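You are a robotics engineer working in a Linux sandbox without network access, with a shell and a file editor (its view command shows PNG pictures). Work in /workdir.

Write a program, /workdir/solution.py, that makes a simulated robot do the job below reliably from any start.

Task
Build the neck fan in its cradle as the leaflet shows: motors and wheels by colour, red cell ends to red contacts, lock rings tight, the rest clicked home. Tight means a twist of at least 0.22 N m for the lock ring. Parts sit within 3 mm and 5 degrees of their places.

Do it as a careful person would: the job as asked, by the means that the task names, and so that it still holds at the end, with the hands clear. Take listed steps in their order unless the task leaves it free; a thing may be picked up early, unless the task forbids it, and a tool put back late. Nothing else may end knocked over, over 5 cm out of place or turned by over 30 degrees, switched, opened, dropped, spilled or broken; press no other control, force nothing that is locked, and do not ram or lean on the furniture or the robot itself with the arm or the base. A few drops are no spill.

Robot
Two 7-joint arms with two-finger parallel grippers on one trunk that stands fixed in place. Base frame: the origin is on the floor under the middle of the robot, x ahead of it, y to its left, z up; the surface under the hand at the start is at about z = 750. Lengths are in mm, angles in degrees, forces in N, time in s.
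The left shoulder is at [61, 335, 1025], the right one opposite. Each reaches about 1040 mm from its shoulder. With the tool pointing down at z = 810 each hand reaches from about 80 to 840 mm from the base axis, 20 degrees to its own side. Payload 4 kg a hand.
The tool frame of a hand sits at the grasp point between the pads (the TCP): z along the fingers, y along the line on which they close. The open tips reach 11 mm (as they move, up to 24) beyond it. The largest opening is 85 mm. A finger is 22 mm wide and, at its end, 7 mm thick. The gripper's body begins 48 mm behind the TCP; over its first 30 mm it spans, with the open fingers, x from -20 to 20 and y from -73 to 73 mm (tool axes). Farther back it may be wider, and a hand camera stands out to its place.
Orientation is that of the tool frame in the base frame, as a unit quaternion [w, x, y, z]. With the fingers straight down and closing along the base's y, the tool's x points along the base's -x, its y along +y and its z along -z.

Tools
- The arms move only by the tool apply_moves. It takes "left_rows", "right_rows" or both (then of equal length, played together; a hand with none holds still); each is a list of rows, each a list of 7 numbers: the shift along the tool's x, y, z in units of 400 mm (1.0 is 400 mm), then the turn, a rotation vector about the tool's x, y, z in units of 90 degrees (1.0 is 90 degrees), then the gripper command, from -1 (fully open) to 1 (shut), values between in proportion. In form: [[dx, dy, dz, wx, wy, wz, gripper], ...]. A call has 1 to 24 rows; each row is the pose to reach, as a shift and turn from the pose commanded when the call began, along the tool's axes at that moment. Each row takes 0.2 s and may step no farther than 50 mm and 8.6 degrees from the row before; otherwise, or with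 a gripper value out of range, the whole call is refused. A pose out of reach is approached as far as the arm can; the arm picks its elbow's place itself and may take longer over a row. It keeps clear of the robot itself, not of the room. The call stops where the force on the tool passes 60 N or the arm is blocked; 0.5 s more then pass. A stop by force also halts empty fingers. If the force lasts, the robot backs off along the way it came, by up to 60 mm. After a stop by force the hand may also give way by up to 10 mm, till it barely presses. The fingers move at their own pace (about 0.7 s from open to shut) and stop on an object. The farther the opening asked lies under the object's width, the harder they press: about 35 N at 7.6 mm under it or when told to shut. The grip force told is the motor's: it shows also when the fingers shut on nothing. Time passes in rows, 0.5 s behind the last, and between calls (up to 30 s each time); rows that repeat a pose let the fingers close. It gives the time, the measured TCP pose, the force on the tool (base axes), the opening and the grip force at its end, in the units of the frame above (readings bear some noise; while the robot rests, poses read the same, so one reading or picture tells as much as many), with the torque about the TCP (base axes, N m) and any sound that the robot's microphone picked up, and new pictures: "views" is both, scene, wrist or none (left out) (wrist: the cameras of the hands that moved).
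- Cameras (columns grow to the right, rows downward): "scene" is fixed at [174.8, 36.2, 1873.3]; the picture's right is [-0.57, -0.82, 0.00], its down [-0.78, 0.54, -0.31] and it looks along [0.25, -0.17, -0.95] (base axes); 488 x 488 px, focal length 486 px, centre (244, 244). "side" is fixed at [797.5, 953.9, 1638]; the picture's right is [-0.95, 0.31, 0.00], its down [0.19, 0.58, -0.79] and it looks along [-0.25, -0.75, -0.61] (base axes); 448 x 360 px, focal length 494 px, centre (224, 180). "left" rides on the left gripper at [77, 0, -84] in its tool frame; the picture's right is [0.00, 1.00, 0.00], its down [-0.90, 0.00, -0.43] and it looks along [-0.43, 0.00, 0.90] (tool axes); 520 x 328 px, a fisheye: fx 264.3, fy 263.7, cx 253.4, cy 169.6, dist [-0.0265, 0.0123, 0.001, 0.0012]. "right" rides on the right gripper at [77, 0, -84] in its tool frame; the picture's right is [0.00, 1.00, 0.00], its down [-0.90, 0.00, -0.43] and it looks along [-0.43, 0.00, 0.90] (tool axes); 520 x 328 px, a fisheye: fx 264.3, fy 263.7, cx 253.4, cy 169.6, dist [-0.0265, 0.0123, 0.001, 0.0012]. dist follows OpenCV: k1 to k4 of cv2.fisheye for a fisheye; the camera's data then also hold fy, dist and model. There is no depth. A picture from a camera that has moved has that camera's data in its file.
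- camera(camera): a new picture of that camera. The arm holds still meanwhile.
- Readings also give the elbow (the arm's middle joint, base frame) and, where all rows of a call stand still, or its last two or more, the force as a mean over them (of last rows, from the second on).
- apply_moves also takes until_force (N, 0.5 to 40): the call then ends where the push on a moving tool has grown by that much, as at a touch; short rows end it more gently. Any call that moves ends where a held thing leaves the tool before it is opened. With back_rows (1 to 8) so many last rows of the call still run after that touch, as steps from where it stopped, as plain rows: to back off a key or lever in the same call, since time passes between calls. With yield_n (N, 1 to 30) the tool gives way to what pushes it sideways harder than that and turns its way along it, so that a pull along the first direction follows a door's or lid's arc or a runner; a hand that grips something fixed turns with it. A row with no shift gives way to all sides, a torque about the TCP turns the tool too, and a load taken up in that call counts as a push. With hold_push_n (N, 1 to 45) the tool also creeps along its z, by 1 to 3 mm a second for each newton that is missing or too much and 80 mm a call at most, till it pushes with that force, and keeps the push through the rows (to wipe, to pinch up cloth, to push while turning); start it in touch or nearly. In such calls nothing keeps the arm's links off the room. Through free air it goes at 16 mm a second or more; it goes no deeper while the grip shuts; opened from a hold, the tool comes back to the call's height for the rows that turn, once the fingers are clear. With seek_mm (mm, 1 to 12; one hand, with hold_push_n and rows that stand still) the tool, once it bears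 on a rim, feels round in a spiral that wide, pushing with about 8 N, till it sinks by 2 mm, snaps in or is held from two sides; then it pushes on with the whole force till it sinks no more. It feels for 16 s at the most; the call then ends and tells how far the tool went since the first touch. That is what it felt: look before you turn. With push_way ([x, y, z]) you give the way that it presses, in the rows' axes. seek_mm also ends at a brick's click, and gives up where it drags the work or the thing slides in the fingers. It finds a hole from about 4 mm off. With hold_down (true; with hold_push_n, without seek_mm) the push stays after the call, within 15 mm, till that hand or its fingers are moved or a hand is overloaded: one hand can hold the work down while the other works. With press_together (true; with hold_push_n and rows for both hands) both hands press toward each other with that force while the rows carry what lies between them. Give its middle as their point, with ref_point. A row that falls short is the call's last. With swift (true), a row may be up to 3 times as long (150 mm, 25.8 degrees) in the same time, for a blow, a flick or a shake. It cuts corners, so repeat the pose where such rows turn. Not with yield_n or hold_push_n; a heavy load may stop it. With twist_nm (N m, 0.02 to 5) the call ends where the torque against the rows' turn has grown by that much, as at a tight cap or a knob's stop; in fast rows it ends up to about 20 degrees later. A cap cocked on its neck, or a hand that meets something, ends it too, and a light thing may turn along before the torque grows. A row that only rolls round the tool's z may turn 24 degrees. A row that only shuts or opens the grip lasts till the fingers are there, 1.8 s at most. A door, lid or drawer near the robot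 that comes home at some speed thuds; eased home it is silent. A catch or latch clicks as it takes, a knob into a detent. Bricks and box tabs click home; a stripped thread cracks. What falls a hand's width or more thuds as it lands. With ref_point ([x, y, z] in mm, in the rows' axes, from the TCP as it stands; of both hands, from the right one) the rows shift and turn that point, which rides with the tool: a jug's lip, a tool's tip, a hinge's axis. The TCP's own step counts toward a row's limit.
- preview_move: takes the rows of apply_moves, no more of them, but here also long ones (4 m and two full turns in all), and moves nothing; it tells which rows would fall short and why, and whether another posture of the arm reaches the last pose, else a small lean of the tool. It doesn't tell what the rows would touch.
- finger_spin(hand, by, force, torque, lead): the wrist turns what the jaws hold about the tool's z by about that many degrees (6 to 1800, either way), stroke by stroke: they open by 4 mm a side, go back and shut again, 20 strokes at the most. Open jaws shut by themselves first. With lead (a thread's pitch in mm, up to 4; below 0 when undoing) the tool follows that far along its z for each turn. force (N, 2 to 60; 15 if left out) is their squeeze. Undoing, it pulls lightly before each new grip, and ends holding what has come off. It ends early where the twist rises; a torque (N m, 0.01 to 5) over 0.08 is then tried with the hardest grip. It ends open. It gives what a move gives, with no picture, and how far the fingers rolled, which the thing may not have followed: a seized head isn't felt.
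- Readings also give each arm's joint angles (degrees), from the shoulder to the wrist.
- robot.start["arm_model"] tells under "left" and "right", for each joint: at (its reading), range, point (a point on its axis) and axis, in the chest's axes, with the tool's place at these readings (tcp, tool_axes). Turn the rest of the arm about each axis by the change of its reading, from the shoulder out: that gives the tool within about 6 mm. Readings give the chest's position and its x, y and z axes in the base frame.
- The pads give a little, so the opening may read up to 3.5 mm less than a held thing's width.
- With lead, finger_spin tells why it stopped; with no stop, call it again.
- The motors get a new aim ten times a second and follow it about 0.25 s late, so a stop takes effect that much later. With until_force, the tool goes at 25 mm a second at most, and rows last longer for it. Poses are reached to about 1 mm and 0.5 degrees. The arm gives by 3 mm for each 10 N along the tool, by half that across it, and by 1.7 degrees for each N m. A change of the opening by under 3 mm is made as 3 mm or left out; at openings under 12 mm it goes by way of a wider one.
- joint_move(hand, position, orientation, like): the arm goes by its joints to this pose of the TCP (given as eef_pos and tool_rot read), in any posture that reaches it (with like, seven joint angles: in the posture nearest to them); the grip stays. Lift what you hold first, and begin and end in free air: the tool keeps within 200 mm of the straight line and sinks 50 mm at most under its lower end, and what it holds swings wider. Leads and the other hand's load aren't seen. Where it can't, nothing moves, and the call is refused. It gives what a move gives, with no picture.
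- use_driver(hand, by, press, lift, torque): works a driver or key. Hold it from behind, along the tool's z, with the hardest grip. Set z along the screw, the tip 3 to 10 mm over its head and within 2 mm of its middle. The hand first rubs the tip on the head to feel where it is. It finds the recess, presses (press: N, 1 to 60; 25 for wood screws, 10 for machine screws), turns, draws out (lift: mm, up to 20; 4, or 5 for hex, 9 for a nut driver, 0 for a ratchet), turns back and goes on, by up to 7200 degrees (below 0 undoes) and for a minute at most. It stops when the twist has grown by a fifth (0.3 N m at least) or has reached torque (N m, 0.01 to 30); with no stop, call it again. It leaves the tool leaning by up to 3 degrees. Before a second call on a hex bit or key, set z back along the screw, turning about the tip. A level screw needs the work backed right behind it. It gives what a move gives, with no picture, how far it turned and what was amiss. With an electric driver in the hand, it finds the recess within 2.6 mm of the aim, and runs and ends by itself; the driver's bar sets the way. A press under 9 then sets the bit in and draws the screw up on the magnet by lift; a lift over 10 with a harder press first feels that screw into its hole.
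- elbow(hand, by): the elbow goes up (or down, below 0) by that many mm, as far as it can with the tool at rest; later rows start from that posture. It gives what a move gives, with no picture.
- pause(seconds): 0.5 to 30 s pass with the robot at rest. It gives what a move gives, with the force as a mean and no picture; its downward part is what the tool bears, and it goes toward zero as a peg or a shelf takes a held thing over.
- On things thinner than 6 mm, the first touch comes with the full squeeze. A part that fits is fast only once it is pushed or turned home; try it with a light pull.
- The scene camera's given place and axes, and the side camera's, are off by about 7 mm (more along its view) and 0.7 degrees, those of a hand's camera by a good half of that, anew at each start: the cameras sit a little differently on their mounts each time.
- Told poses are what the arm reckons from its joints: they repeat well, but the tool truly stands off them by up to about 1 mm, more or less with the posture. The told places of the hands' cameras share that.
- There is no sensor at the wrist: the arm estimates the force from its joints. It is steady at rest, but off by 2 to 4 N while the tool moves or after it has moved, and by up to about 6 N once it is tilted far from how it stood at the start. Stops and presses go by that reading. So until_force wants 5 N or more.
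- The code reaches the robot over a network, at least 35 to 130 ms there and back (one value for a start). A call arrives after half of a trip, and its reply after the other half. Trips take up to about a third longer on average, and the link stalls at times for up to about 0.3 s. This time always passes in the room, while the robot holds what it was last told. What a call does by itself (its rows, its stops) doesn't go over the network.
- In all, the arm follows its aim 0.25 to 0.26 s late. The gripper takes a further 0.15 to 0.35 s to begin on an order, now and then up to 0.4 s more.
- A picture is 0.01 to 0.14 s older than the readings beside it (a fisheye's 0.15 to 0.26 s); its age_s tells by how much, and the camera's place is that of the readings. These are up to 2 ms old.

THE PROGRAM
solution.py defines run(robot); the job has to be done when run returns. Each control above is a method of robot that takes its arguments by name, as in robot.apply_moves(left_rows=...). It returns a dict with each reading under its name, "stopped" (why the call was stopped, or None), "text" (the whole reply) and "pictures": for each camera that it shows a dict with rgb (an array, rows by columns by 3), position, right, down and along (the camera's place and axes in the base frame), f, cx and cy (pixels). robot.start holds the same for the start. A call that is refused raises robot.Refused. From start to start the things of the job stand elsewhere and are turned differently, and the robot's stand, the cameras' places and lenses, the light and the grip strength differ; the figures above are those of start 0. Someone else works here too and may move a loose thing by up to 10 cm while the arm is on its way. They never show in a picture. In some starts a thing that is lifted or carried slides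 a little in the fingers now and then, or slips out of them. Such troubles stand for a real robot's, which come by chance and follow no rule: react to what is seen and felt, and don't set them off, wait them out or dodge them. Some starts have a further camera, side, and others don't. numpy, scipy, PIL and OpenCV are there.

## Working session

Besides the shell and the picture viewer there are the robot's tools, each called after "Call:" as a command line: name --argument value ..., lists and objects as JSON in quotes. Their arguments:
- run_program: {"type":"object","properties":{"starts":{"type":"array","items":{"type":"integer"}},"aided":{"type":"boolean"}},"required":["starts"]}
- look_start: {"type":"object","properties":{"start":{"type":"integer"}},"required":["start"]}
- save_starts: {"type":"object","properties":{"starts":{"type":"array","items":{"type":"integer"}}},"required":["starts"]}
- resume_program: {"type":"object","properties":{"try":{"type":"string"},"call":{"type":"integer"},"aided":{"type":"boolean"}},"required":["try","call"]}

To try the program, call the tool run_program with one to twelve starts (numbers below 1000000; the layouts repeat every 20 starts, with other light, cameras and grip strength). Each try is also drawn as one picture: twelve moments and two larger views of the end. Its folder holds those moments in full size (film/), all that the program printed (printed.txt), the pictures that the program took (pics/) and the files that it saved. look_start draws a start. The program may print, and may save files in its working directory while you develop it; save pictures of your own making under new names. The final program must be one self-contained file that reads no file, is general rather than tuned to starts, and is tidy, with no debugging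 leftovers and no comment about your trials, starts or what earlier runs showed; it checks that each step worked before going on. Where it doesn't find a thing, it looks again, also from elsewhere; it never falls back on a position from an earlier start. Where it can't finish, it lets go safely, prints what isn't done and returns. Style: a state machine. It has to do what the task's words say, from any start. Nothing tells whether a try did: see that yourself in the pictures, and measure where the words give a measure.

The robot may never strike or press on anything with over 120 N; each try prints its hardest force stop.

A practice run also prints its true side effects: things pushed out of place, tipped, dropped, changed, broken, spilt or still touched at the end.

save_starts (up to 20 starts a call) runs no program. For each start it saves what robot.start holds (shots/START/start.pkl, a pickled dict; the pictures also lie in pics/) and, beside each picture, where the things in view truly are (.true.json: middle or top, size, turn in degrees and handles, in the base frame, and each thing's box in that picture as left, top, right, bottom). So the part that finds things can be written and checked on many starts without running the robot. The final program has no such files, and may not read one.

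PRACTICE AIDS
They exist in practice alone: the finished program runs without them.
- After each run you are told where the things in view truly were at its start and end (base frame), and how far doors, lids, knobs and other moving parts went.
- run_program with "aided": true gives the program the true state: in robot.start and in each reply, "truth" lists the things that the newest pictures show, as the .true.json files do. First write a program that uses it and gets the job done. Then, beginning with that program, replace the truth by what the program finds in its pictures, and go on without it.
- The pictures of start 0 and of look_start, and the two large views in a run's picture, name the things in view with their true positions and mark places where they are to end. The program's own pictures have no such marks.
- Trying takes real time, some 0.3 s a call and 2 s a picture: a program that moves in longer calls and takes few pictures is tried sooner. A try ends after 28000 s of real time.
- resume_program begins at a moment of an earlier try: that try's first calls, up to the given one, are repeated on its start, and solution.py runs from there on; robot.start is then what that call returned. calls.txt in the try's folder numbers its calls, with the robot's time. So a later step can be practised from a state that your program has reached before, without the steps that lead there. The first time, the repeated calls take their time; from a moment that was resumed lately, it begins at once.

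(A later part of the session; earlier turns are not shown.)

```bash
cd /workdir; cat src/f_machine.py
```

```text
# ---------------------------------------------------------------- the state machine

TRAVEL_Z = 850.0
PARK_Z = 980.0
SURVEY_Z = 1040.0
RING_TORQUE = 0.45      # N m; twice what counts as tight
RING_PITCH = 2.5
GOOD_FIT, GOOD_CALIBRATION = 0.3, 0.55
MOST_SLIDE = 2.5
FAIR_LIE, SURE_LIE = 0.42, 0.6
MOST_TRIES = 20


class State(Enum):
    LOCATE = auto()
    SURVEY = auto()
    PLAN = auto()
    INSPECT = auto()
    SEARCH = auto()
    GRASP = auto()
    CARRY = auto()
    SET_DOWN = auto()
    ALIGN = auto()
    INSERT = auto()
    SCREW = auto()
    CHECK = auto()
    RECOVER = auto()
    HUNT = auto()
    IDENTIFY = auto()
    RESCUE = auto()
    FINISH = auto()
    DONE = auto()


class Builder:
    """Each state is a method of the same name that returns the next state."""

    def __init__(self, robot):
        self.link = Link(robot)
        self.arms = [Arm(self.link, side) for side in ("left", "right")]
        self.steps = [list(step) for step in STEPS]
        self.filled, self.doubtful, self.parts, self.parked = [], [], [], set()
        self.first_views, self.leads, self.failed_grips = [], [], []
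        self.room = self.first_room = self.arm = self.move = self.held = self.lost = self.fallen = None
        self.tries = self.regrips = self.surveys = 0

    def run(self):
        state = State.LOCATE
        while state is not State.DONE:
            try:
                state = getattr(self, state.name.lower())()
            except Dropped:
                state = State.RECOVER
            except self.link.robot.Refused as refusal:
                print(f"A move was refused: {refusal}")
                state = State.DONE if state is State.FINISH else State.FINISH
        missing = [f"{seat} is fast but not at its height" for seat in self.doubtful]
        missing += [str(seat) for step in self.steps for seat in step]
        print("Not done: " + ", ".join(missing) if missing else "The neck fan is built.")

    # -- getting about

    @staticmethod
    def detour(arm, start, end):
        """The corners of a way between two points that keeps to the robot's side of the leaflet."""
        if distance(start, end) < 130:
            return start, end
        return [np.array([min(x, arm.band.at[0] + 80), y, z]) for x, y, z in (start, end)]

    def travel(self, arm, target, height=TRAVEL_Z, hold=0):
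        """Goes up, across and down to a pose."""
        start = arm.pose
        height = max(height, min(start.at[2], target.at[2]))
        ends = [pose.shifted(max(height - pose.at[2], 0) * UP) for pose in (start, target)]
        if start.at[2] < height - 3:
            arm.move(ends[0])
        for corner, end in zip(self.detour(arm, ends[0].at, ends[1].at), ends):
            if distance(corner, end.at) > 15:
                arm.move(Pose(corner, end.axes))
        if target.at[2] < height - 3:
            arm.move(ends[1])
        arm.move(target, hold)

    def park(self, arm):
        if arm not in self.parked:
            side = arm.band.at[1] + (540 if arm.side == "left" else -430)
            place = (390.0, arm.sign * max(arm.sign * side, 330.0), PARK_Z)
            self.travel(arm, Pose.of(*place, arm.bearing(place) + 180), TRAVEL_Z + 40)
            arm.raise_elbow()
            if arm.is_wound:
                arm.unwind()
            self.parked.add(arm)

    def take_up(self, arm):
        """Makes this the working arm and gets the other out of its way."""
        for other in self.arms:
            if other is not arm or other.is_wound:
                self.park(other)
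        self.parked.discard(arm)
        self.arm = arm

    def rise(self, arm):
        arm.shift(max(TRAVEL_Z + 10 - arm.pose.at[2], 0) * UP)

    def look_from(self, arm, hand):
        self.take_up(arm)
        arm.gap = FULL_OPENING
        self.travel(arm, arm.leaning(hand), hold=2)
        arm.raise_elbow()
        return arm.look()

    def look_over(self, arm, point):
        """A picture of a wide patch of the table round a point."""
        return self.look_from(arm, Pose.of(point[0], point[1], SURVEY_Z, arm.bearing(point) + 180))

    def look_round(self, point):
        """Close pictures of a point from three sides, by the arm that gets there best."""
        def cost(arm, hand):
            return min(posture_cost(arm, hand, self.room), 50) + distance(hand.at, point) / 40

        def vantage(arm, twist):
            over = Pose.of(*point[:2], TRAVEL_Z + 10, arm.bearing(point) + twist)
            toward = np.append((arm.shoulder - over.at)[:2], 0) / distance(arm.shoulder, point)
            return min((arm.leaning(over.shifted(back * toward)) for back in (0, 40, 80, 120)),
                       key=lambda hand: cost(arm, hand))

        tours = {arm: [vantage(arm, twist) for twist in (120, 180, 240)] for arm in self.arms}
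        arm = min(tours, key=lambda arm: sum(cost(arm, hand) for hand in tours[arm]))
        return [self.look_from(arm, hand) for hand in tours[arm] if cost(arm, hand) < 15]

    # -- measuring

    @property
    def built(self):
        """The solids of the band with all that has been fitted so far."""
        return BAND + [solid for seat in self.filled for solid in seat.solids]

    def fit_mount(self, arm, views, body, reaches):
        """Fits the band's pose and the seat of the arm's camera together."""
        def poses(values):
            return (Pose.of(*values[:2], PLATE_Z, values[2]),
                    Pose(CAMERA_IN_HAND.at + values[3:6], CAMERA_IN_HAND.axes @ turn(*values[6:])))

        def place(view, values):
            band, mount = poses(values)
            return (view.hand @ mount).inverse @ band

        guess = [*arm.band.at[:2], arm.band.yaw, *(arm.mount.at - CAMERA_IN_HAND.at),
                 *rotation_vector(CAMERA_IN_HAND.axes.T @ arm.mount.axes)]
        values, quality = fit_edges(views, body, place, guess, [8, 8, 3, 3, 3, 3, 0.4, 0.4, 0.4], reaches)
        arm.band, arm.mount = poses(values)
        return quality

    def calibrate(self, arm, views):
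        """Looks at the cradle with the hand turned to several sides."""
        arm.mount, arm.band = CAMERA_IN_HAND, spot_band(views) or arm.band
        self.fit_mount(arm, views, Body(PLATE), (10, 6, 4))
        views = views[:2]
        for twist in (180, 135, 95, 225, 262):
            centre = arm.band((0.0, 0.0, 0.0))
            views.append(self.look_from(arm, Pose.of(*centre[:2], PLATE_Z + 125, arm.bearing(centre) + twist)))
            self.fit_mount(arm, views, Body(*CRADLE), (7, 4, 3))
        return self.fit_mount(arm, views, Body(*CRADLE, *BAND), (3, 2, 2))

    def fit_part(self, part, views):
        """Refines the pose of a part that lies on the table; a cell may also lie on its rest, or half on it."""
        def place(view, values):
            return view.camera.inverse @ Pose.of(*values)

        def fit(z, loose):
            spread = [4, 4, 3 * loose, 6 if part.kind.period else 0.01, 5 * loose]
            guess = [*part.pose.at[:2], z, part.pose.yaw, 0.0]
            values, quality = fit_edges(views, part.kind.body, place, guess, spread, (7, 4, 3, 2, 2))
            return Pose.of(*values), quality - 0.08 * loose

        lies = [(TABLE_Z, 0.002)]
        if part.kind is CELL:
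            lies = lies + [(REST_Z, 0.002), (REST_Z, 1.0)] if len(views) > 1 else [((TABLE_Z + REST_Z) / 2, 0.002)]
        return max((fit(*lie) for lie in lies), key=lambda fit: fit[1])

    def fit_held(self, view):
        """Measures the part in the hand, where it may have slid since it was gripped."""
        move = self.move

        def place(view, values):
            return view.arm.mount.inverse @ held_pose(values, move.grasp_yaw)

        def fit(guess, spread):
            return fit_edges([view], move.part.kind.body, place, guess, spread, (3, 2, 2))

        known = np.array([*self.held.at, (self.held @ Pose.of(yaw=move.grasp_yaw)).pitch])
        firm = fit(known, (1.0, 0.5, 0.05, 0.1))
        slid = max((fit(known + (0, 0, z, 0), (0.3, 0.4, 1.0, 1.0)) for z in np.arange(-9, 10, 1.5)),
                   key=lambda fit: fit[1])
        values, quality = slid if slid[1] > firm[1] + 0.08 else firm
        return held_pose(values, move.grasp_yaw), quality

    def fit_band(self, arm, view):
        """Measures the band near the seat in hand, as it has some play in its cradle."""
        def place(view, values):
            return view.camera.inverse @ Pose.of(*values[:2], PLATE_Z, values[2])

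        body = Body(*self.built, *(replace(solid, shows="") for solid in CRADLE))
        values, quality = fit_edges([view], body, place, [*arm.band.at[:2], arm.band.yaw], (1.5, 1.5, 0.15), (4, 3, 2, 2))
        return Pose.of(*values[:2], PLATE_Z, values[2]) if quality > GOOD_FIT else arm.band

    def measure_lie(self, kind, point):
        """The part of a kind that lies near a point in whatever way, as a list of one or none."""
        views = self.look_round(point)
        known = Body(*(replace(solid, shows="top foot sides") for solid in CRADLE), *self.built)
        for view in views:
            view.hide_edges(known, view.arm.band)
        heights = [0, *(self.room.ground(disc(30) + point) - TABLE_Z),
                   *(other.kind.body.height for other in self.parts if distance(other.pose.at, point) < 40)]
        pose, quality = fit_lie(kind, views, point, TABLE_Z + 8 * np.unique(np.round(np.array(heights) / 8)))
        twin = any(other.kind is kind and distance(other.pose.at, pose.at) < 15 for other in self.parts)
        if quality < FAIR_LIE or twin or colour_share(kind, views, pose) < 0.2:
            return []
        return [Part(kind, pose, quality)]

    def loose_parts(self, view, centre, radius):
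        """The parts that a picture shows round a point, outside the cradle and the leaflet."""
        area = (max(centre[0] - radius, WORK_AREA[0]), min(centre[0] + radius, WORK_AREA[1]),
                centre[1] - radius, centre[1] + radius)
        return [part for part in spot_parts(view, area)
                if not within(PLATE.size, *view.arm.band.inverse(part.pose.at)[:2])]

    def note_parts(self, sightings):
        """Keeps the best sightings of each kind, as many as there are seats left for it."""
        seats = [seat for step in self.steps for seat in step]
        sightings = distinct(sightings)
        self.parts = [part for kind in KINDS for part in
                      [part for part in sightings if part.kind is kind][:sum(seat.kind is kind for seat in seats)]]

    # -- the states

    def locate(self):
        """Finds the cradle, in the first pictures or else in new ones."""
        def views():
            yield from (View(arm, self.link.readings["pictures"][arm.side]) for arm in self.arms)
            for x, arm in itertools.product((480.0, 600.0, 360.0), self.arms):
                arm.move(Pose.of(x, 200.0 * arm.sign, SURVEY_Z + 50, 180), hold=2)
                yield arm.look()

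        for view in views():
            if band := spot_band([view]):
                for arm in self.arms:
                    arm.band = band
                return State.SURVEY
        print("The cradle is not to be seen.")
        return State.DONE

    def survey(self):
        """Looks over the whole table; a later survey does so from other places."""
        if self.surveys == 4 and not self.first_views:
            return State.FINISH
        offset = (0.0, 45.0, -40.0, 20.0)[self.surveys % 4]
        self.surveys += 1
        views = []
        for arm in self.arms:
            stops = [(x + offset / 4, arm.band.at[1] + arm.sign * (y - offset), SURVEY_Z, 180, pitch)
                     for y, order in ((390, 1), (130, -1)) for x, pitch in ((400, 0), (500, 0), (600, 15))[::order]]
            seen = [self.look_from(arm, Pose.of(*stop)) for stop in stops]
            views += seen
            if not self.first_views and self.calibrate(arm, [seen[4], seen[3], seen[5]]) < GOOD_CALIBRATION:
                return State.SURVEY
        self.room = Room(views, self.arm.band, self.built)
        if not self.first_views:
            self.first_views, self.first_room = views, self.room
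        self.note_parts([part for view in views for part in self.loose_parts(view, view.hand.at, 300)])
        return State.PLAN

    def plan(self):
        """Chooses part, arm and grip for a seat of the first step that isn't done."""
        if not self.steps or not self.count_try():
            return State.FINISH
        seats = self.steps[0]
        moves = {(seat, part): best_move(self.arms, part, seat, self.room, self.parts)
                 for seat in seats for part in self.parts if part.kind is seat.kind}
        costs = {match: move.cost if move else RELAY_COST for match, move in moves.items()}
        choices = [choice for choice in itertools.combinations(moves, len(seats))
                   if all(len(set(column)) == len(seats) for column in zip(*choice))]
        if not choices:
            return self.miss(min(seats, key=lambda seat: sum(part.kind is seat.kind for part in self.parts)).kind)
        seat, part = min(min(choices, key=lambda choice: sum(map(costs.get, choice))), key=costs.get)
        self.move = moves[seat, part] or self.plan_relay(part, seat)
        return State.INSPECT if self.move else self.lose(part)

    def plan_relay(self, part, seat):
        """For a part that no arm can both reach and seat: a way to lay it down between the arms."""
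        arm = min(self.arms, key=lambda arm: distance(arm.shoulder, part.pose.at))
        between = (340.0, 0.0)
        place = Room([self.look_over(arm, between)], arm.band, []).free_place(self.arms)
        return best_relay(self.arms, part, seat, place, self.room, self.parts)

    def inspect(self):
        """Looks at the part from close by, and again from just over it."""
        move = self.move
        arm, part = move.arm, move.part
        over = Pose.of(*part.pose.at[:2], TRAVEL_Z, part.pose.yaw + move.grasp_yaw)
        view = self.look_from(arm, over @ Pose.of(x=40, y=55 * np.sign(over.inverse(arm.shoulder)[1])))
        sightings = [seen for seen in distinct(self.loose_parts(view, part.pose.at, 110)) if seen.kind is part.kind]
        if not sightings:
            return State.SEARCH
        seen = min(sightings, key=lambda seen: distance(seen.pose.at, part.pose.at))
        turned = wrap(seen.pose.yaw - part.pose.yaw, part.kind.period) if part.kind.period else 0.0
        moved = distance(seen.pose.at, part.pose.at)
        part.pose = Pose.of(*seen.pose.at, part.pose.yaw + turned)
        part.pose, _ = self.fit_part(part, [view])
        if moved > 20 or abs(turned) > 20:
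            return State.PLAN

        arm.gap = part.kind.width + APPROACH_PLAY
        hover = part.kind.body.height - part.kind.grip_z + 14
        arm.move(grasp_pose(arm, part.kind, part.pose, move.grasp_yaw).shifted(hover * UP), hold=3)
        close = arm.look()
        pose, quality = self.fit_part(part, [close])
        if quality < GOOD_FIT or distance(pose.at, part.pose.at) > 4:
            return State.SEARCH
        part.pose, _ = self.fit_part(part, [view, close])
        return State.GRASP

    def search(self):
        """Looks from higher up for a part that isn't where it was."""
        part = self.move.part
        self.rise(self.arm)
        for seen in distinct(self.loose_parts(self.look_over(self.arm, part.pose.at), part.pose.at, 230)):
            if seen.kind is part.kind and seen.score > 0.6 and not self.is_known(seen.pose.at, part):
                if self.tries < 4 or distance(seen.pose.at, part.pose.at) > 20:
                    part.pose = seen.pose
                    return State.PLAN
        return self.lose(part)

    def is_known(self, point, but=None):
        return any(distance(point, part.pose.at) < 22 for part in self.parts if part is not but)

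    def grasp(self):
        move = self.move
        arm, part = move.arm, move.part
        if self.pinch(grasp_pose(arm, part.kind, part.pose, move.grasp_yaw), part.kind.width, 2.5):
            self.held = in_hand(arm.pose, part.pose, move.grasp_yaw)
            self.fallen, self.link.clicks = None, 0
            return State.CARRY
        return State.PLAN if self.tries < 3 else self.lose(part)

    def pinch(self, hand, width, slack):
        """Comes down to a pose and shuts the fingers. True if they got there and hold something this wide."""
        arm, gap = self.arm, self.arm.gap
        if any(arm.lower(hand @ Pose.of(z=back)) for back in (6.0, 0.0)):
            arm.shift(1.5 * UP)
        if arm.pose.at[2] < hand.at[2] + slack:
            arm.set_gap(0.0)
            arm.holding = -1.6 * slack < arm.opening - width < slack
            if arm.holding:
                return True
            arm.set_gap(gap)
        self.failed_grips.append(hand)
        self.rise(arm)
        return False

    def count_try(self):
        self.tries += 1
        return self.tries <= MOST_TRIES

    def carry(self):
        """Brings the part over its goal, no higher than it takes to clear what lies on the way."""
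        move = self.move
        arm, hull = move.arm, move.part.kind.body.hull
        goal = arm.band @ move.goal if move.seat else move.goal
        way = np.vstack([np.linspace(a[:2], b[:2], 30) for a, b in
                         itertools.pairwise([arm.pose.at, *self.detour(arm, arm.pose.at, goal.at), goal.at])])
        swept = (way[:, None] + disc(np.hypot(hull[:, 0], hull[:, 1]).max() + 12)).reshape(-1, 2)
        highest = max(self.room.ground(swept).max(), TABLE_Z + TALLEST_PART)
        over = goal.shifted((highest + 14 - goal.at[2]) * UP) @ self.held.inverse
        self.travel(arm, over, over.at[2], hold=3)
        return State.ALIGN if move.seat else State.SET_DOWN

    def put_back(self):
        """Sends the held part back to where it lay, to be gripped anew."""
        self.move = replace(self.move, goal=self.move.part.pose, seat=None)
        self.regrips += 1
        return State.CARRY

    def set_down(self):
        move = self.move
        move.arm.lower((move.goal @ self.held.inverse).shifted(-10 * UP))
        move.part.pose = move.goal
        self.let_go(APPROACH_PLAY)
        self.rise(move.arm)
        return State.PLAN

    def let_go(self, play):
        self.arm.set_gap(self.move.part.kind.width + play)

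    def align(self):
        """Measures the held part and its seat in one picture."""
        arm = self.move.arm
        view = arm.look()
        gripped = self.held
        self.held, quality = self.fit_held(view)
        if (np.linalg.norm(self.held.at - gripped.at) > MOST_SLIDE or quality < GOOD_FIT) and self.regrips < 4:
            return self.put_back()
        view.hide((view.hand @ self.held)(self.move.part.kind.body.hull))
        arm.band = self.fit_band(arm, view)
        return State.INSERT

    def insert(self):
        """Lowers the part into its seat and pushes it home."""
        move = self.move
        arm, kind = move.arm, move.part.kind
        home = arm.band @ move.goal @ self.held.inverse
        touched = arm.descend(home.shifted((kind.rim + 2) * UP))
        if kind is CELL:
            self.lay_in(arm, home)
        elif not touched:
            arm.lower(home.shifted(-5 * UP))
        gentle = kind in (RED_WHEEL, BLUE_WHEEL, CELL)      # pressed in the grip, these would wedge
        if not gentle and arm.pose.at[2] - home.at[2] > kind.rests + 1.8:
            arm.seek(4, 10)
        if self.link.clicks < 1 and arm.pose.at[2] - home.at[2] > (9.0 if gentle else kind.rests + 2.5):
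            return self.put_back()
        if kind is RING:
            return State.SCREW
        if kind.push and not gentle and self.link.clicks < 1:
            arm.press(kind.push)
        self.let_go(kind.play)
        return State.CHECK

    def lay_in(self, arm, home):
        """Tries a cell at several places between its contacts. The fingers stay over the tray's walls."""
        for along in (0.0, 1.2, -1.2, 2.4, -2.4, 3.6, -3.6):
            aim = home @ Pose.of(x=along)
            if along:
                arm.move(aim.shifted((arm.pose.at[2] + 3 - aim.at[2]) * UP), hold=1)
            arm.lower(aim.shifted(4 * UP))
            if arm.pose.at[2] - home.at[2] < CELL.rests + 2:
                return

    def screw(self):
        """Turns the lock ring down until the twist rises."""
        move = self.move
        arm = move.arm
        upright = Pose.of(*(arm.band @ move.goal).at[:2], arm.pose.at[2], arm.pose.yaw)
        if np.degrees(np.linalg.norm(arm.pose.axes[:2, 2])) > 1.5:
            self.let_go(RING.play)
            arm.move(upright)
        reply = self.link.call("finger_spin", hand=arm.side, by=1200, torque=RING_TORQUE, lead=RING_PITCH)
        tight, rolled = "twist" in (reply["stopped"] or ""), reply["fingers rolled"]
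        if tight and rolled < 300:      # too soon, so it sits askew
            self.link.call("finger_spin", hand=arm.side, by=-rolled - 120, lead=-RING_PITCH)
        self.link.clicks = int(tight and rolled >= 300)
        arm.gap = 0.0
        self.let_go(RING.play)
        return State.CHECK

    def check(self):
        """Counts the part as fitted if it has clicked or come tight and stands at the right height.

        A part that is fast is never taken out again, since the band would come out of its cradle with it.
        """
        move = self.move
        if move.part.kind.feel_gap is None:
            home = self.link.clicks >= 1
        else:
            home = self.feel_home() or (self.link.clicks >= 1 and self.feel_home())
        self.rise(move.arm)
        if not home and self.link.clicks < 1:
            return self.lose(move.part, (move.arm.band @ move.goal).at)
        if not home:
            self.doubtful.append(move.seat)
        self.filled.append(move.seat)
        self.room.add(move.seat.solids)
        self.parts.remove(move.part)
        self.steps = [rest for step in self.steps if (rest := [seat for seat in step if seat is not move.seat])]
        self.tries, self.regrips, self.failed_grips = 0, 0, []
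        return State.PLAN

    def feel_home(self):
        """Feels the part's height with the fingertips, and presses it home if it isn't yet."""
        arm, kind = self.arm, self.move.part.kind
        top = (arm.band @ self.move.goal)((kind.body.height + finger_reach(kind.feel_gap)) * UP)
        top = Pose.of(*top, arm.pose.yaw)

        def excess():
            arm.lower(top.shifted(-4 * UP))
            return arm.pose.at[2] - top.at[2]

        arm.shift((top.at[2] + 16 - arm.pose.at[2]) * UP)
        arm.set_gap(kind.feel_gap)
        if arm.opening > kind.feel_gap + 4:
            self.let_go(kind.play)
            return False
        arm.move(top.shifted(11 * UP))
        proud = excess()
        for radius in (3.5, 4.5, 5.5) if kind is not RING else ():
            if kind.rests + 1.5 < proud < 10:
                arm.stir(radius)
                arm.move(top.shifted((proud + 2) * UP))
                proud = excess()
        if kind.push and (self.link.clicks < 1 or proud > 1.2) and -1.8 < proud < kind.rests + 1.5:
            arm.press(kind.push + 4)
            proud = arm.pose.at[2] - top.at[2]
        return abs(proud) < 1.8 and (self.link.clicks >= 1 or kind is GRILLE or (kind.push and proud < 0.2))

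    def recover(self):
        """Picks up the thread after a part has left the fingers; over its seat it may have fallen in."""
        move, arm = self.move, self.arm
        if not self.fallen and move.seat and distance(arm.pose.at, (arm.band @ move.goal).at) < 8:
            self.let_go(move.part.kind.play)
            return State.CHECK
        self.rise(arm)
        return self.lose(self.fallen or move.part, arm.pose.at)

    def lose(self, part, *leads):
        """Strikes a part from the known ones."""
        self.parts = [other for other in self.parts if other is not part]
        return self.miss(part.kind, *leads, part.middle)

    def miss(self, kind, *leads):
        """Notes what is missing and where it may be."""
        self.lost, self.leads = kind, list(leads)
        return State.HUNT if self.count_try() else State.FINISH

    def hunt(self):
        """Looks for the lost part by taking the first pictures of the table again and comparing them."""
        views = [self.look_from(first.arm, first.hand) for first in self.first_views]
        room = self.room = Room(views, self.arm.band, self.built)
        for view, seat in itertools.product(views, self.filled):
            view.hide((view.arm.band @ seat.pose)(seat.kind.body.hull))
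        things = [thing for thing in new_things(views, self.first_views) if room.clearance[room.cells(thing[None])] > -20]
        things.sort(key=lambda thing: 2 * self.is_known(thing) + self.first_room.small[room.cells(thing[None])][0])
        things = things[:6]
        self.leads = things + [lead for lead in self.leads if all(distance(lead, thing) > 10 for thing in things)]
        return State.IDENTIFY

    def identify(self):
        """Looks closely at the leads, to tell where the lost part is and how it lies."""
        sightings = []
        while self.leads and all(seen.score < SURE_LIE for seen in sightings):
            sightings += self.measure_lie(self.lost, self.leads.pop(0)[:2])
        if not sightings:
            return State.SURVEY
        part = self.fallen = max(sightings, key=lambda seen: seen.score)
        pose = part.pose
        self.room.leave_out(part)
        if abs(pose.pitch if part.kind is CELL else pose.tilt) < 6 and abs(pose.at[2] - TABLE_Z) < 3:
            standing = replace(part, pose=Pose.of(*pose.at[:2], TABLE_Z, pose.yaw))
            grips = [grasp_pose(arm, part.kind, standing.pose, grasp_yaw)
                     for arm in self.arms for _, grasp_yaw, _ in grasps(arm, standing, self.room, self.parts)]
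            if grips and all(self.grip_risk(grip, part.kind.width + APPROACH_PLAY) < 2 for grip in grips):
                self.parts.append(standing)
                return State.PLAN
        return State.RESCUE

    def grip_risk(self, grip, opening):
        return self.room.clash(grip(finger_points(opening))) + self.failures(grip)

    def failures(self, grip):
        """Grows with the number of grips like this one that have failed."""
        return sum(8 * ramp(distance(grip.at, failed.at), 14, 4) for failed in self.failed_grips
                   if abs(grip.axes[:, 1] @ failed.axes[:, 1]) > 0.9)

    def rescue(self):
        """Turns the fallen part over, or lays it where there is room to do so."""
        part = self.fallen
        way = min((way for arm in self.arms for ways in (turnings, shifts) for way in ways(arm, part, self.room)),
                  key=lambda way: way.cost + self.failures(way.grip), default=None)
        if way is None:
            return State.SURVEY
        arm = way.arm
        self.take_up(arm)
        arm.gap = way.opening
        self.stand_over(way.grip)
        arm.move(way.grip @ Pose.of(z=65), hold=2)
        if not self.pinch(way.grip, way.width, 4.0):
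            self.stand_over(way.grip)
            self.leads.insert(0, part.middle)
            return State.IDENTIFY if self.count_try() else State.FINISH
        self.lay_down(way, (arm.pose.inverse @ part.pose)(part.kind.body.hull))
        return self.miss(part.kind, way.release.at)

    def stand_over(self, hand):
        self.travel(self.arm, self.arm.leaning(Pose.of(*hand.at[:2], TRAVEL_Z + 15, hand.yaw)))

    def lay_down(self, way, hull):
        """Carries a fallen part to its new place and lowers it until it, or nearly the hand, is on the table."""
        arm = way.arm
        self.stand_over(way.grip)
        self.stand_over(way.release)
        hand = way.release(np.vstack([finger_points(way.width + APPROACH_PLAY), HAND_POINTS]))
        release = way.release.shifted((TABLE_Z - min(way.release(hull)[:, 2].min() + 5, hand[:, 2].min() - 3)) * UP)
        arm.move(release.shifted(50 * UP))
        arm.lower(release)
        arm.set_gap(way.width + APPROACH_PLAY)
        self.stand_over(release)

    def finish(self):
        """Lays down what is still held and takes both hands away."""
        for arm in self.arms:
            if arm.holding:
                arm.lower(arm.pose.shifted(-90 * UP))
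                arm.set_gap(min(arm.opening + APPROACH_PLAY, FULL_OPENING))
        for arm in sorted(self.arms, key=lambda arm: arm.pose.at[2]):
            self.park(arm)
        return State.DONE


def run(robot):
    Builder(robot).run()
```

```bash
cd /workdir; cat src/a_geometry.py src/b_things.py
```

```text
"""Builds the neck fan in its cradle, in the order that the leaflet shows.

The hand cameras find the parts and the band by colour, and measure them by fitting
their edges. Touch and the sound of the clicks tell whether a part has gone home.
Lengths are in mm, angles in degrees and forces in N.
"""
import contextlib
import itertools
import math
import re
from dataclasses import dataclass, replace
from enum import Enum, auto

import cv2
import numpy as np
from scipy.spatial.transform import Rotation

TABLE_Z = 750.0
PLATE_Z = TABLE_Z + 8.0
REST_Z = TABLE_Z + 4.0
WORK_AREA = (170.0, 880.0, -700.0, 700.0)
UP = np.array([0.0, 0.0, 1.0])


# ---------------------------------------------------------------- geometry

def turn(x=0.0, y=0.0, z=0.0):
    """The rotation matrix of a rotation vector."""
    return Rotation.from_rotvec([x, y, z], degrees=True).as_matrix()


def rotation_vector(matrix):
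    return Rotation.from_matrix(matrix).as_rotvec(degrees=True)


def wrap(angle, period=360.0):
    return (angle + period / 2) % period - period / 2


def ramp(value, zero, one):
    return np.clip((value - zero) / (one - zero), 0.0, 1.0)


def distance(a, b):
    """The distance of two points as seen from above."""
    return math.hypot(a[0] - b[0], a[1] - b[1])


@dataclass(frozen=True, eq=False)
class Pose:
    at: np.ndarray
    axes: np.ndarray

    @staticmethod
    def of(x=0.0, y=0.0, z=0.0, yaw=0.0, pitch=0.0):
        return Pose(np.array([x, y, z], float), turn(z=yaw) @ turn(y=pitch))

    def __matmul__(self, other):
        return Pose(self(other.at), self.axes @ other.axes)

    def __call__(self, points):
        return np.asarray(points, float) @ self.axes.T + self.at

    def shifted(self, shift):
        return Pose(self.at + shift, self.axes)

    @property
    def inverse(self):
        return Pose(-self.axes.T @ self.at, self.axes.T)

    @property
    def yaw(self):
        return math.degrees(math.atan2(-self.axes[0, 1], self.axes[1, 1]))

    @property
    def pitch(self):
        return -math.degrees(math.asin(np.clip(self.axes[2, 0], -1, 1)))

    @property
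    def tilt(self):
        return math.degrees(math.acos(np.clip(self.axes[2, 2], -1, 1)))


def outline(size, spacing=2.5):
    """Points and tangents round a circle (size: radius) or a box (size: half sides)."""
    if np.isscalar(size):
        angles = np.linspace(0, 2 * np.pi, max(6, int(2 * np.pi * size / spacing)), endpoint=False)
        cos, sin = np.cos(angles), np.sin(angles)
        return size * np.column_stack([cos, sin]), np.column_stack([-sin, cos])
    corners = np.array([[-1, -1], [1, -1], [1, 1], [-1, 1]]) * size
    points, tangents = [], []
    for a, b in zip(corners, np.roll(corners, -1, axis=0)):
        length = np.linalg.norm(b - a)
        count = max(1, int(length / spacing))
        points.append(a + np.outer((np.arange(count) + 0.5) / count, b - a))
        tangents.append(np.tile((b - a) / length, (count, 1)))
    return np.vstack(points), np.vstack(tangents)


def at_height(points, z):
    return np.column_stack([points, np.full(len(points), z)])


def within(size, x, y, margin=0.0):
    if np.isscalar(size):
        return np.hypot(x, y) < size + margin
    return (np.abs(x) < size[0] + margin) & (np.abs(y) < size[1] + margin)


@dataclass(frozen=True)
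class Solid:
    """An upright cylinder or box, hollow down to `floor` if it has a `bore`."""
    size: object
    bottom: float
    top: float
    shows: str = "top"
    bore: object = None
    floor: float = -1.0
    x: float = 0.0
    y: float = 0.0

    def moved(self, x, y, z=0.0):
        return replace(self, x=self.x + x, y=self.y + y, bottom=self.bottom + z,
                       top=self.top + z, floor=self.floor + z)

    def contains(self, points, skin=0.25):
        x, y, z = points[..., 0] - self.x, points[..., 1] - self.y, points[..., 2]
        inside = within(self.size, x, y, -skin) & (z > self.bottom + skin) & (z < self.top - skin)
        if self.bore is not None:
            inside &= ~(within(self.bore, x, y, skin) & (z > self.floor - skin))
        return inside

    def height_at(self, points):
        x, y = points[..., 0] - self.x, points[..., 1] - self.y
        hollow = self.bore is not None and within(self.bore, x, y)
        return np.where(within(self.size, x, y), np.where(hollow, self.floor, self.top), -np.inf)

    def walls(self):
        heights = np.linspace(self.bottom, self.top, 2 + int((self.top - self.bottom) / 2.5))
        return np.vstack([at_height(outline(self.size)[0] + (self.x, self.y), z) for z in heights])

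    def edges(self, eye):
        rims = {"top": (self.size, self.top), "foot": (self.size, self.bottom), "bore": (self.bore, self.top)}
        for name in self.shows.split():
            if name == "sides":
                heights = np.arange(self.bottom + 1.25, self.top, 2.5)
                points = np.array([(*corner, z) for corner in self.corners(eye) for z in heights]).reshape(-1, 3)
                yield points + (self.x, self.y, 0), np.tile(UP, (len(points), 1))
            else:
                size, z = rims[name]
                points, tangents = outline(size)
                yield at_height(points + (self.x, self.y), z), at_height(tangents, 0.0)

    def corners(self, eye):
        """Where the upright edges stand; those of a cylinder are where the sight grazes it."""
        if not np.isscalar(self.size):
            return np.array([[-1, -1], [1, -1], [1, 1], [-1, 1]]) * self.size
        x, y = eye[0] - self.x, eye[1] - self.y
        if math.hypot(x, y) <= self.size:
            return []
        angles = math.atan2(y, x) + np.array([-1, 1]) * math.acos(self.size / math.hypot(x, y))
        return self.size * np.column_stack([np.cos(angles), np.sin(angles)])


class Body:
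    """A thing made of solids, which stand in a frame of their own."""

    def __init__(self, *solids, frame=Pose.of()):
        self.solids, self.frame = solids, frame
        self.hull = frame(np.vstack([solid.walls() for solid in solids]))
        self.height = self.hull[:, 2].max()

    def edges(self, eye):
        """Points and tangents of the edges that can be seen from `eye`."""
        eye = self.frame.inverse(eye)
        points, tangents = map(np.vstack, zip(*(edge for solid in self.solids for edge in solid.edges(eye))))
        rays = (eye - points) / np.linalg.norm(eye - points, axis=1, keepdims=True)
        sight = points[:, None] + rays[:, None] * np.arange(0, 45, 0.8)[:, None]
        seen = ~np.any([solid.contains(sight).any(axis=1) for solid in self.solids], axis=0)
        return self.frame(points[seen]), tangents[seen] @ self.frame.axes.T


def finger_reach(opening):
    """How far the fingertips stand beyond the TCP."""
    return math.sqrt(57.5 ** 2 - (opening / 2 - 5.5) ** 2) - 33.0


# ---------------------------------------------------------------- the things

@dataclass(frozen=True, eq=False)
class Probe:
    """Points on or round a thing, of which at least `share` should show a colour."""
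    colour: str
    z: float
    points: np.ndarray
    share: float = 1.0


def loop(size):
    return outline(size, spacing=7.0)[0]


def disc(radius):
    return np.vstack([[(0.0, 0.0)], loop(radius / 2), loop(radius)])


def grid(xs, ys):
    return np.array(list(itertools.product(xs, ys)), float)


@dataclass(frozen=True, eq=False)
class Kind:
    """A sort of part. Its frame lies under its middle, with x along its length."""
    name: str
    colour: str
    body: Body
    probes: tuple
    width: float            # between the fingers
    grip_z: float           # of the fingertips over its foot
    rim: float              # how far over its seat it first meets something when it is off centre
    rests: float            # how far over its seat it stands before it is pushed or screwed home
    push: float = 0.0       # the most that its click may need; 0 if it has none
    period: float = 0.0     # the turn after which it looks the same; 0 if it is round
    play: float = 6.0       # by how much the fingers may open in the band
    feel_gap: float = 0.0   # the opening with which the fingertips bear on its top; None if they can't
    lies: tuple = ()        # roll and pitch of the ways in which it can come to lie, other than upright


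def motor(colour):
    return Kind(f"{colour} motor", colour,
                Body(Solid(8.8, 0, 13, "top foot sides"), Solid(7.6, 13, 18.9, "top sides"), Solid(6.0, 18.9, 20.8)),
                (Probe("grey", 20, disc(3), 0.6), Probe("not dark", 20, disc(3)), Probe(colour, 8, disc(10), 0.14),
                 Probe("not table", 13, disc(6)), Probe("table", 10, loop(20))),
                width=15.0, grip_z=14.0, rim=4.5, rests=1.2, push=28.0, play=5.5, lies=((0, 90), (0, 180)))


def wheel(colour):
    return Kind(f"{colour} wheel", colour,
                Body(Solid(20.5, 0, 9.7, "top foot bore", 17.8, 1.5), Solid(11.9, 0, 19.8), Solid(9.9, 19.8, 22),
                     Solid(9.2, 0, 1, "foot")),
                (Probe(colour, 21, disc(8)), Probe(colour, 10, loop(16)), Probe(f"not {colour}", 8, loop(27))),
                width=23.8, grip_z=12.0, rim=15.5, rests=1.2, push=28.0, play=7.0,
                lies=((0, 90), (0, 132), (0, 180)))


def cover(name, length, marks, push, feel_gap):
    return Kind(name, "grey",
                Body(Solid((length, 16.85), 4.7, 18.2, "top foot"), Solid((length - 2.4, 14.4), 4.7, 6, "foot"),
                     *(Solid((1, 12), 0, 4.7, "", x=side * (length - 4)) for side in (-1, 1))),
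                (Probe("pale", 18, grid(np.linspace(6 - length, length - 6, 7), (-13, 13))),
                 Probe("pale", 18, grid((4 - length, length - 4), (-10, 0, 10))),
                 Probe("not pale", 12, grid(np.linspace(6 - length, length - 6, 7), (-24, 24))),
                 Probe("not pale", 12, grid((-8 - length, length + 8), (-10, 0, 10))), marks),
                width=33.9, grip_z=9.0, rim=5.0, rests=1.2, push=push, period=180.0, play=10.0,
                feel_gap=feel_gap, lies=((0, 180), (90, 0)))


RED_MOTOR, BLUE_MOTOR = motor("red"), motor("blue")
RED_WHEEL, BLUE_WHEEL = wheel("red"), wheel("blue")
GRILLE = Kind("intake grille", "grey",
              Body(Solid(25.3, 3, 4), Solid(21.4, 0, 17.4, "top foot bore", 19.0, 17.0), Solid(6.4, 17, 17.4),
                   Solid(19.0, 0, 1, "foot")),
              (Probe("grey", 17, disc(13)), Probe("pale", 13, loop(19.5), 0.9),
               Probe("not grey", 9, loop(31))),
              width=42.8, grip_z=9.0, rim=4.0, rests=0.0, play=10.0, lies=((0, 106), (0, 180)))
RING = Kind("lock ring", "grey",
            Body(Solid(28.9, 0, 15.3, "top foot", 26.0), Solid(26.0, 0, 1, "foot", 26.0), Solid(27, 13, 15.3, "bore", 21.9)),
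            (Probe("grey", 14, loop(25.4), 0.9), Probe("not grey", 6, disc(10)), Probe("not grey", 8, loop(37))),
            width=58.0, grip_z=5.0, rim=11.0, rests=3.5, play=10.0, feel_gap=48.0, lies=((0, 90), (0, 180)))
CELL = Kind("cell", "lime",
            Body(Solid(9.1, -32.1, 22.6, "foot top sides"), Solid(9.1, 22.6, 31.1, "top sides"),
                 Solid(6.3, -32.1, 0, "foot"), frame=Pose.of(z=9.0, pitch=90.0)),
            (Probe("lime", 12, grid(np.linspace(-27, 17, 7), (-4, 4)), 0.9), Probe("red", 12, grid((28,), (-3, 3)), 0.8),
             Probe("not lime", 11, grid((-24, 0, 24), (-15, 15))), Probe("not lime", 11, grid((-39, 39), (-4, 4)))),
            width=18.0, grip_z=6.0, rim=15.5, rests=5.7, push=18.0, period=360.0, play=6.0)
ARM_COVER = cover("arm cover", 45.6, Probe("grey", 18, grid((-28, -14, 0, 14, 28), (0,))), 28.0, 0.0)
BOARD = Kind("switch board", "dark",
             Body(Solid((25.0, 11.1), 0, 2.6, "top foot"), Solid((8.7, 7.7), 2.6, 19.0, "top sides"),
                  Solid(5.2, 19.0, 26.0, "top sides")),
             (Probe("orange", 25, disc(3), 0.7), Probe("dark", 4, grid((-20, -14, 14, 20), (-5, 0, 5)), 0.8),
              Probe("not dark", 4, grid((-20, -12, 12, 20), (-17, 17)))),
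             width=16.0, grip_z=11.5, rim=10.5, rests=1.2, push=24.0, period=180.0, play=8.0, feel_gap=None,
             lies=((0, 132), (110, 0)))
SWITCH_COVER = cover("switch cover", 33.8, Probe("not pale", 18, disc(2), 0.6), 32.0, 20.0)
KINDS = (RED_MOTOR, BLUE_MOTOR, RED_WHEEL, BLUE_WHEEL, GRILLE, RING, CELL, ARM_COVER, BOARD, SWITCH_COVER)
TALLEST_PART = max(kind.body.height for kind in KINDS)

# The band's frame lies on the cradle's plate, with y from the pods to the nape.
RED_X, BLUE_X, POD_Y, TRAY_Y, NAPE_Y = -68.0, 68.0, -95.7, -11.9, 108.0
PLATE = Solid((107.0, 136.2), -8, 0, y=1.1)
CRADLE = [PLATE, Solid((14.8, 3.7), 0, 9.6, "top foot", y=129.5)] + [
    block.moved(x, 0) for x in (RED_X, BLUE_X) for block in (
        Solid((8.2, 24.9), 0, 9.5, "top foot", x=-25.7, y=-6.9),
        Solid((8.2, 24.9), 0, 9.5, "top foot", x=25.7, y=-6.9),
        Solid((3.7, 8.9), 0, 9.6, "top foot", x=-33.2, y=POD_Y),
        Solid((3.7, 8.9), 0, 9.6, "top foot", x=33.2, y=POD_Y),
        Solid((8.9, 3.7), 0, 9.6, "top foot", y=POD_Y - 33.2))]
BAND = [Solid((33.8, 16.8), 0, 18.4, "top foot bore", (25.3, 11.3), 5, y=NAPE_Y)] + [
    solid.moved(x, 0) for x in (RED_X, BLUE_X) for solid in (
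        Solid(13.1, 3, 15.0, "top bore", 9.0, 3, y=POD_Y),
        Solid(28.8, 0, 19.2, "top foot", 22.8, 3, y=POD_Y),
        Solid(23.3, 19.2, 27.6, "bore", 22.8, y=POD_Y),
        Solid((16.8, 45.5), 0, 13.3, "top foot bore", (14.3, 42.9), 3, y=TRAY_Y),
        Solid((8.3, 1.35), 3, 19.8, y=-46.7),
        Solid((8.2, 1.35), 3, 19.6, y=22.9),
        Solid((8.1, 3.9), 0, 13.3, y=-62.4))]
TUBES = [Solid(9.0, 0, 18, "", x=x * math.cos(angle), y=40 + BLUE_X * math.sin(angle))
         for x in (RED_X, BLUE_X) for angle in np.radians(np.arange(-3, 60, 6))]
BAND_PROBES = (
    Probe("blue", 16, np.vstack([loop(25) + (x, POD_Y) for x in (RED_X, BLUE_X)]), 0.7),
    Probe("blue", 12, np.vstack([grid((RED_X, BLUE_X), (-30, -12, 6)), grid((-25, 0, 25), (NAPE_Y,))]), 0.7),
    Probe("pale", 0, np.vstack([grid((-25, 25), (-120, -90, -50, 0, 40)), grid((-92, 92), (90, 122))])),
    Probe("not pale", 0, np.vstack([grid((-116, 116), (-100, 0, 100)), grid((-80, 0, 80), (-146, 148))])))


@dataclass(frozen=True, eq=False)
class Seat:
    """Where a part belongs, in the band's frame."""
    kind: Kind
    where: str
    pose: Pose

    def __str__(self):
        return f"{self.kind.name} ({self.where})"

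    @property
    def solids(self):
        """What the seated part adds to the band; a part that lies across it counts as a plain box."""
        body = self.kind.body
        if self.pose.yaw:
            length, width = body.hull[:, :2].max(axis=0)
            return [Solid((width, length), 0, body.height, "" if self.kind is CELL else "top").moved(*self.pose.at)]
        return [solid.moved(*self.pose.at) for solid in body.solids]


def pair(red_kind, blue_kind, y, z, yaw=0.0):
    return (Seat(red_kind, "red side", Pose.of(RED_X, y, z, yaw)),
            Seat(blue_kind, "blue side", Pose.of(BLUE_X, y, z, yaw)))


# The steps of the leaflet. A cell's red end is its +x end, and the red contacts lie toward the pods.
STEPS = (
    pair(RED_MOTOR, BLUE_MOTOR, POD_Y, 11.0),
    pair(RED_WHEEL, BLUE_WHEEL, POD_Y, 17.0),
    pair(GRILLE, GRILLE, POD_Y, 25.0),
    pair(RING, RING, POD_Y, 21.3),
    pair(CELL, CELL, TRAY_Y, 5.0, yaw=-90.0),
    pair(ARM_COVER, ARM_COVER, TRAY_Y, 9.0, yaw=90.0),
    (Seat(BOARD, "nape", Pose.of(0, NAPE_Y, 8.0)),),
    (Seat(SWITCH_COVER, "nape", Pose.of(0, NAPE_Y, 14.0)),),
)
```

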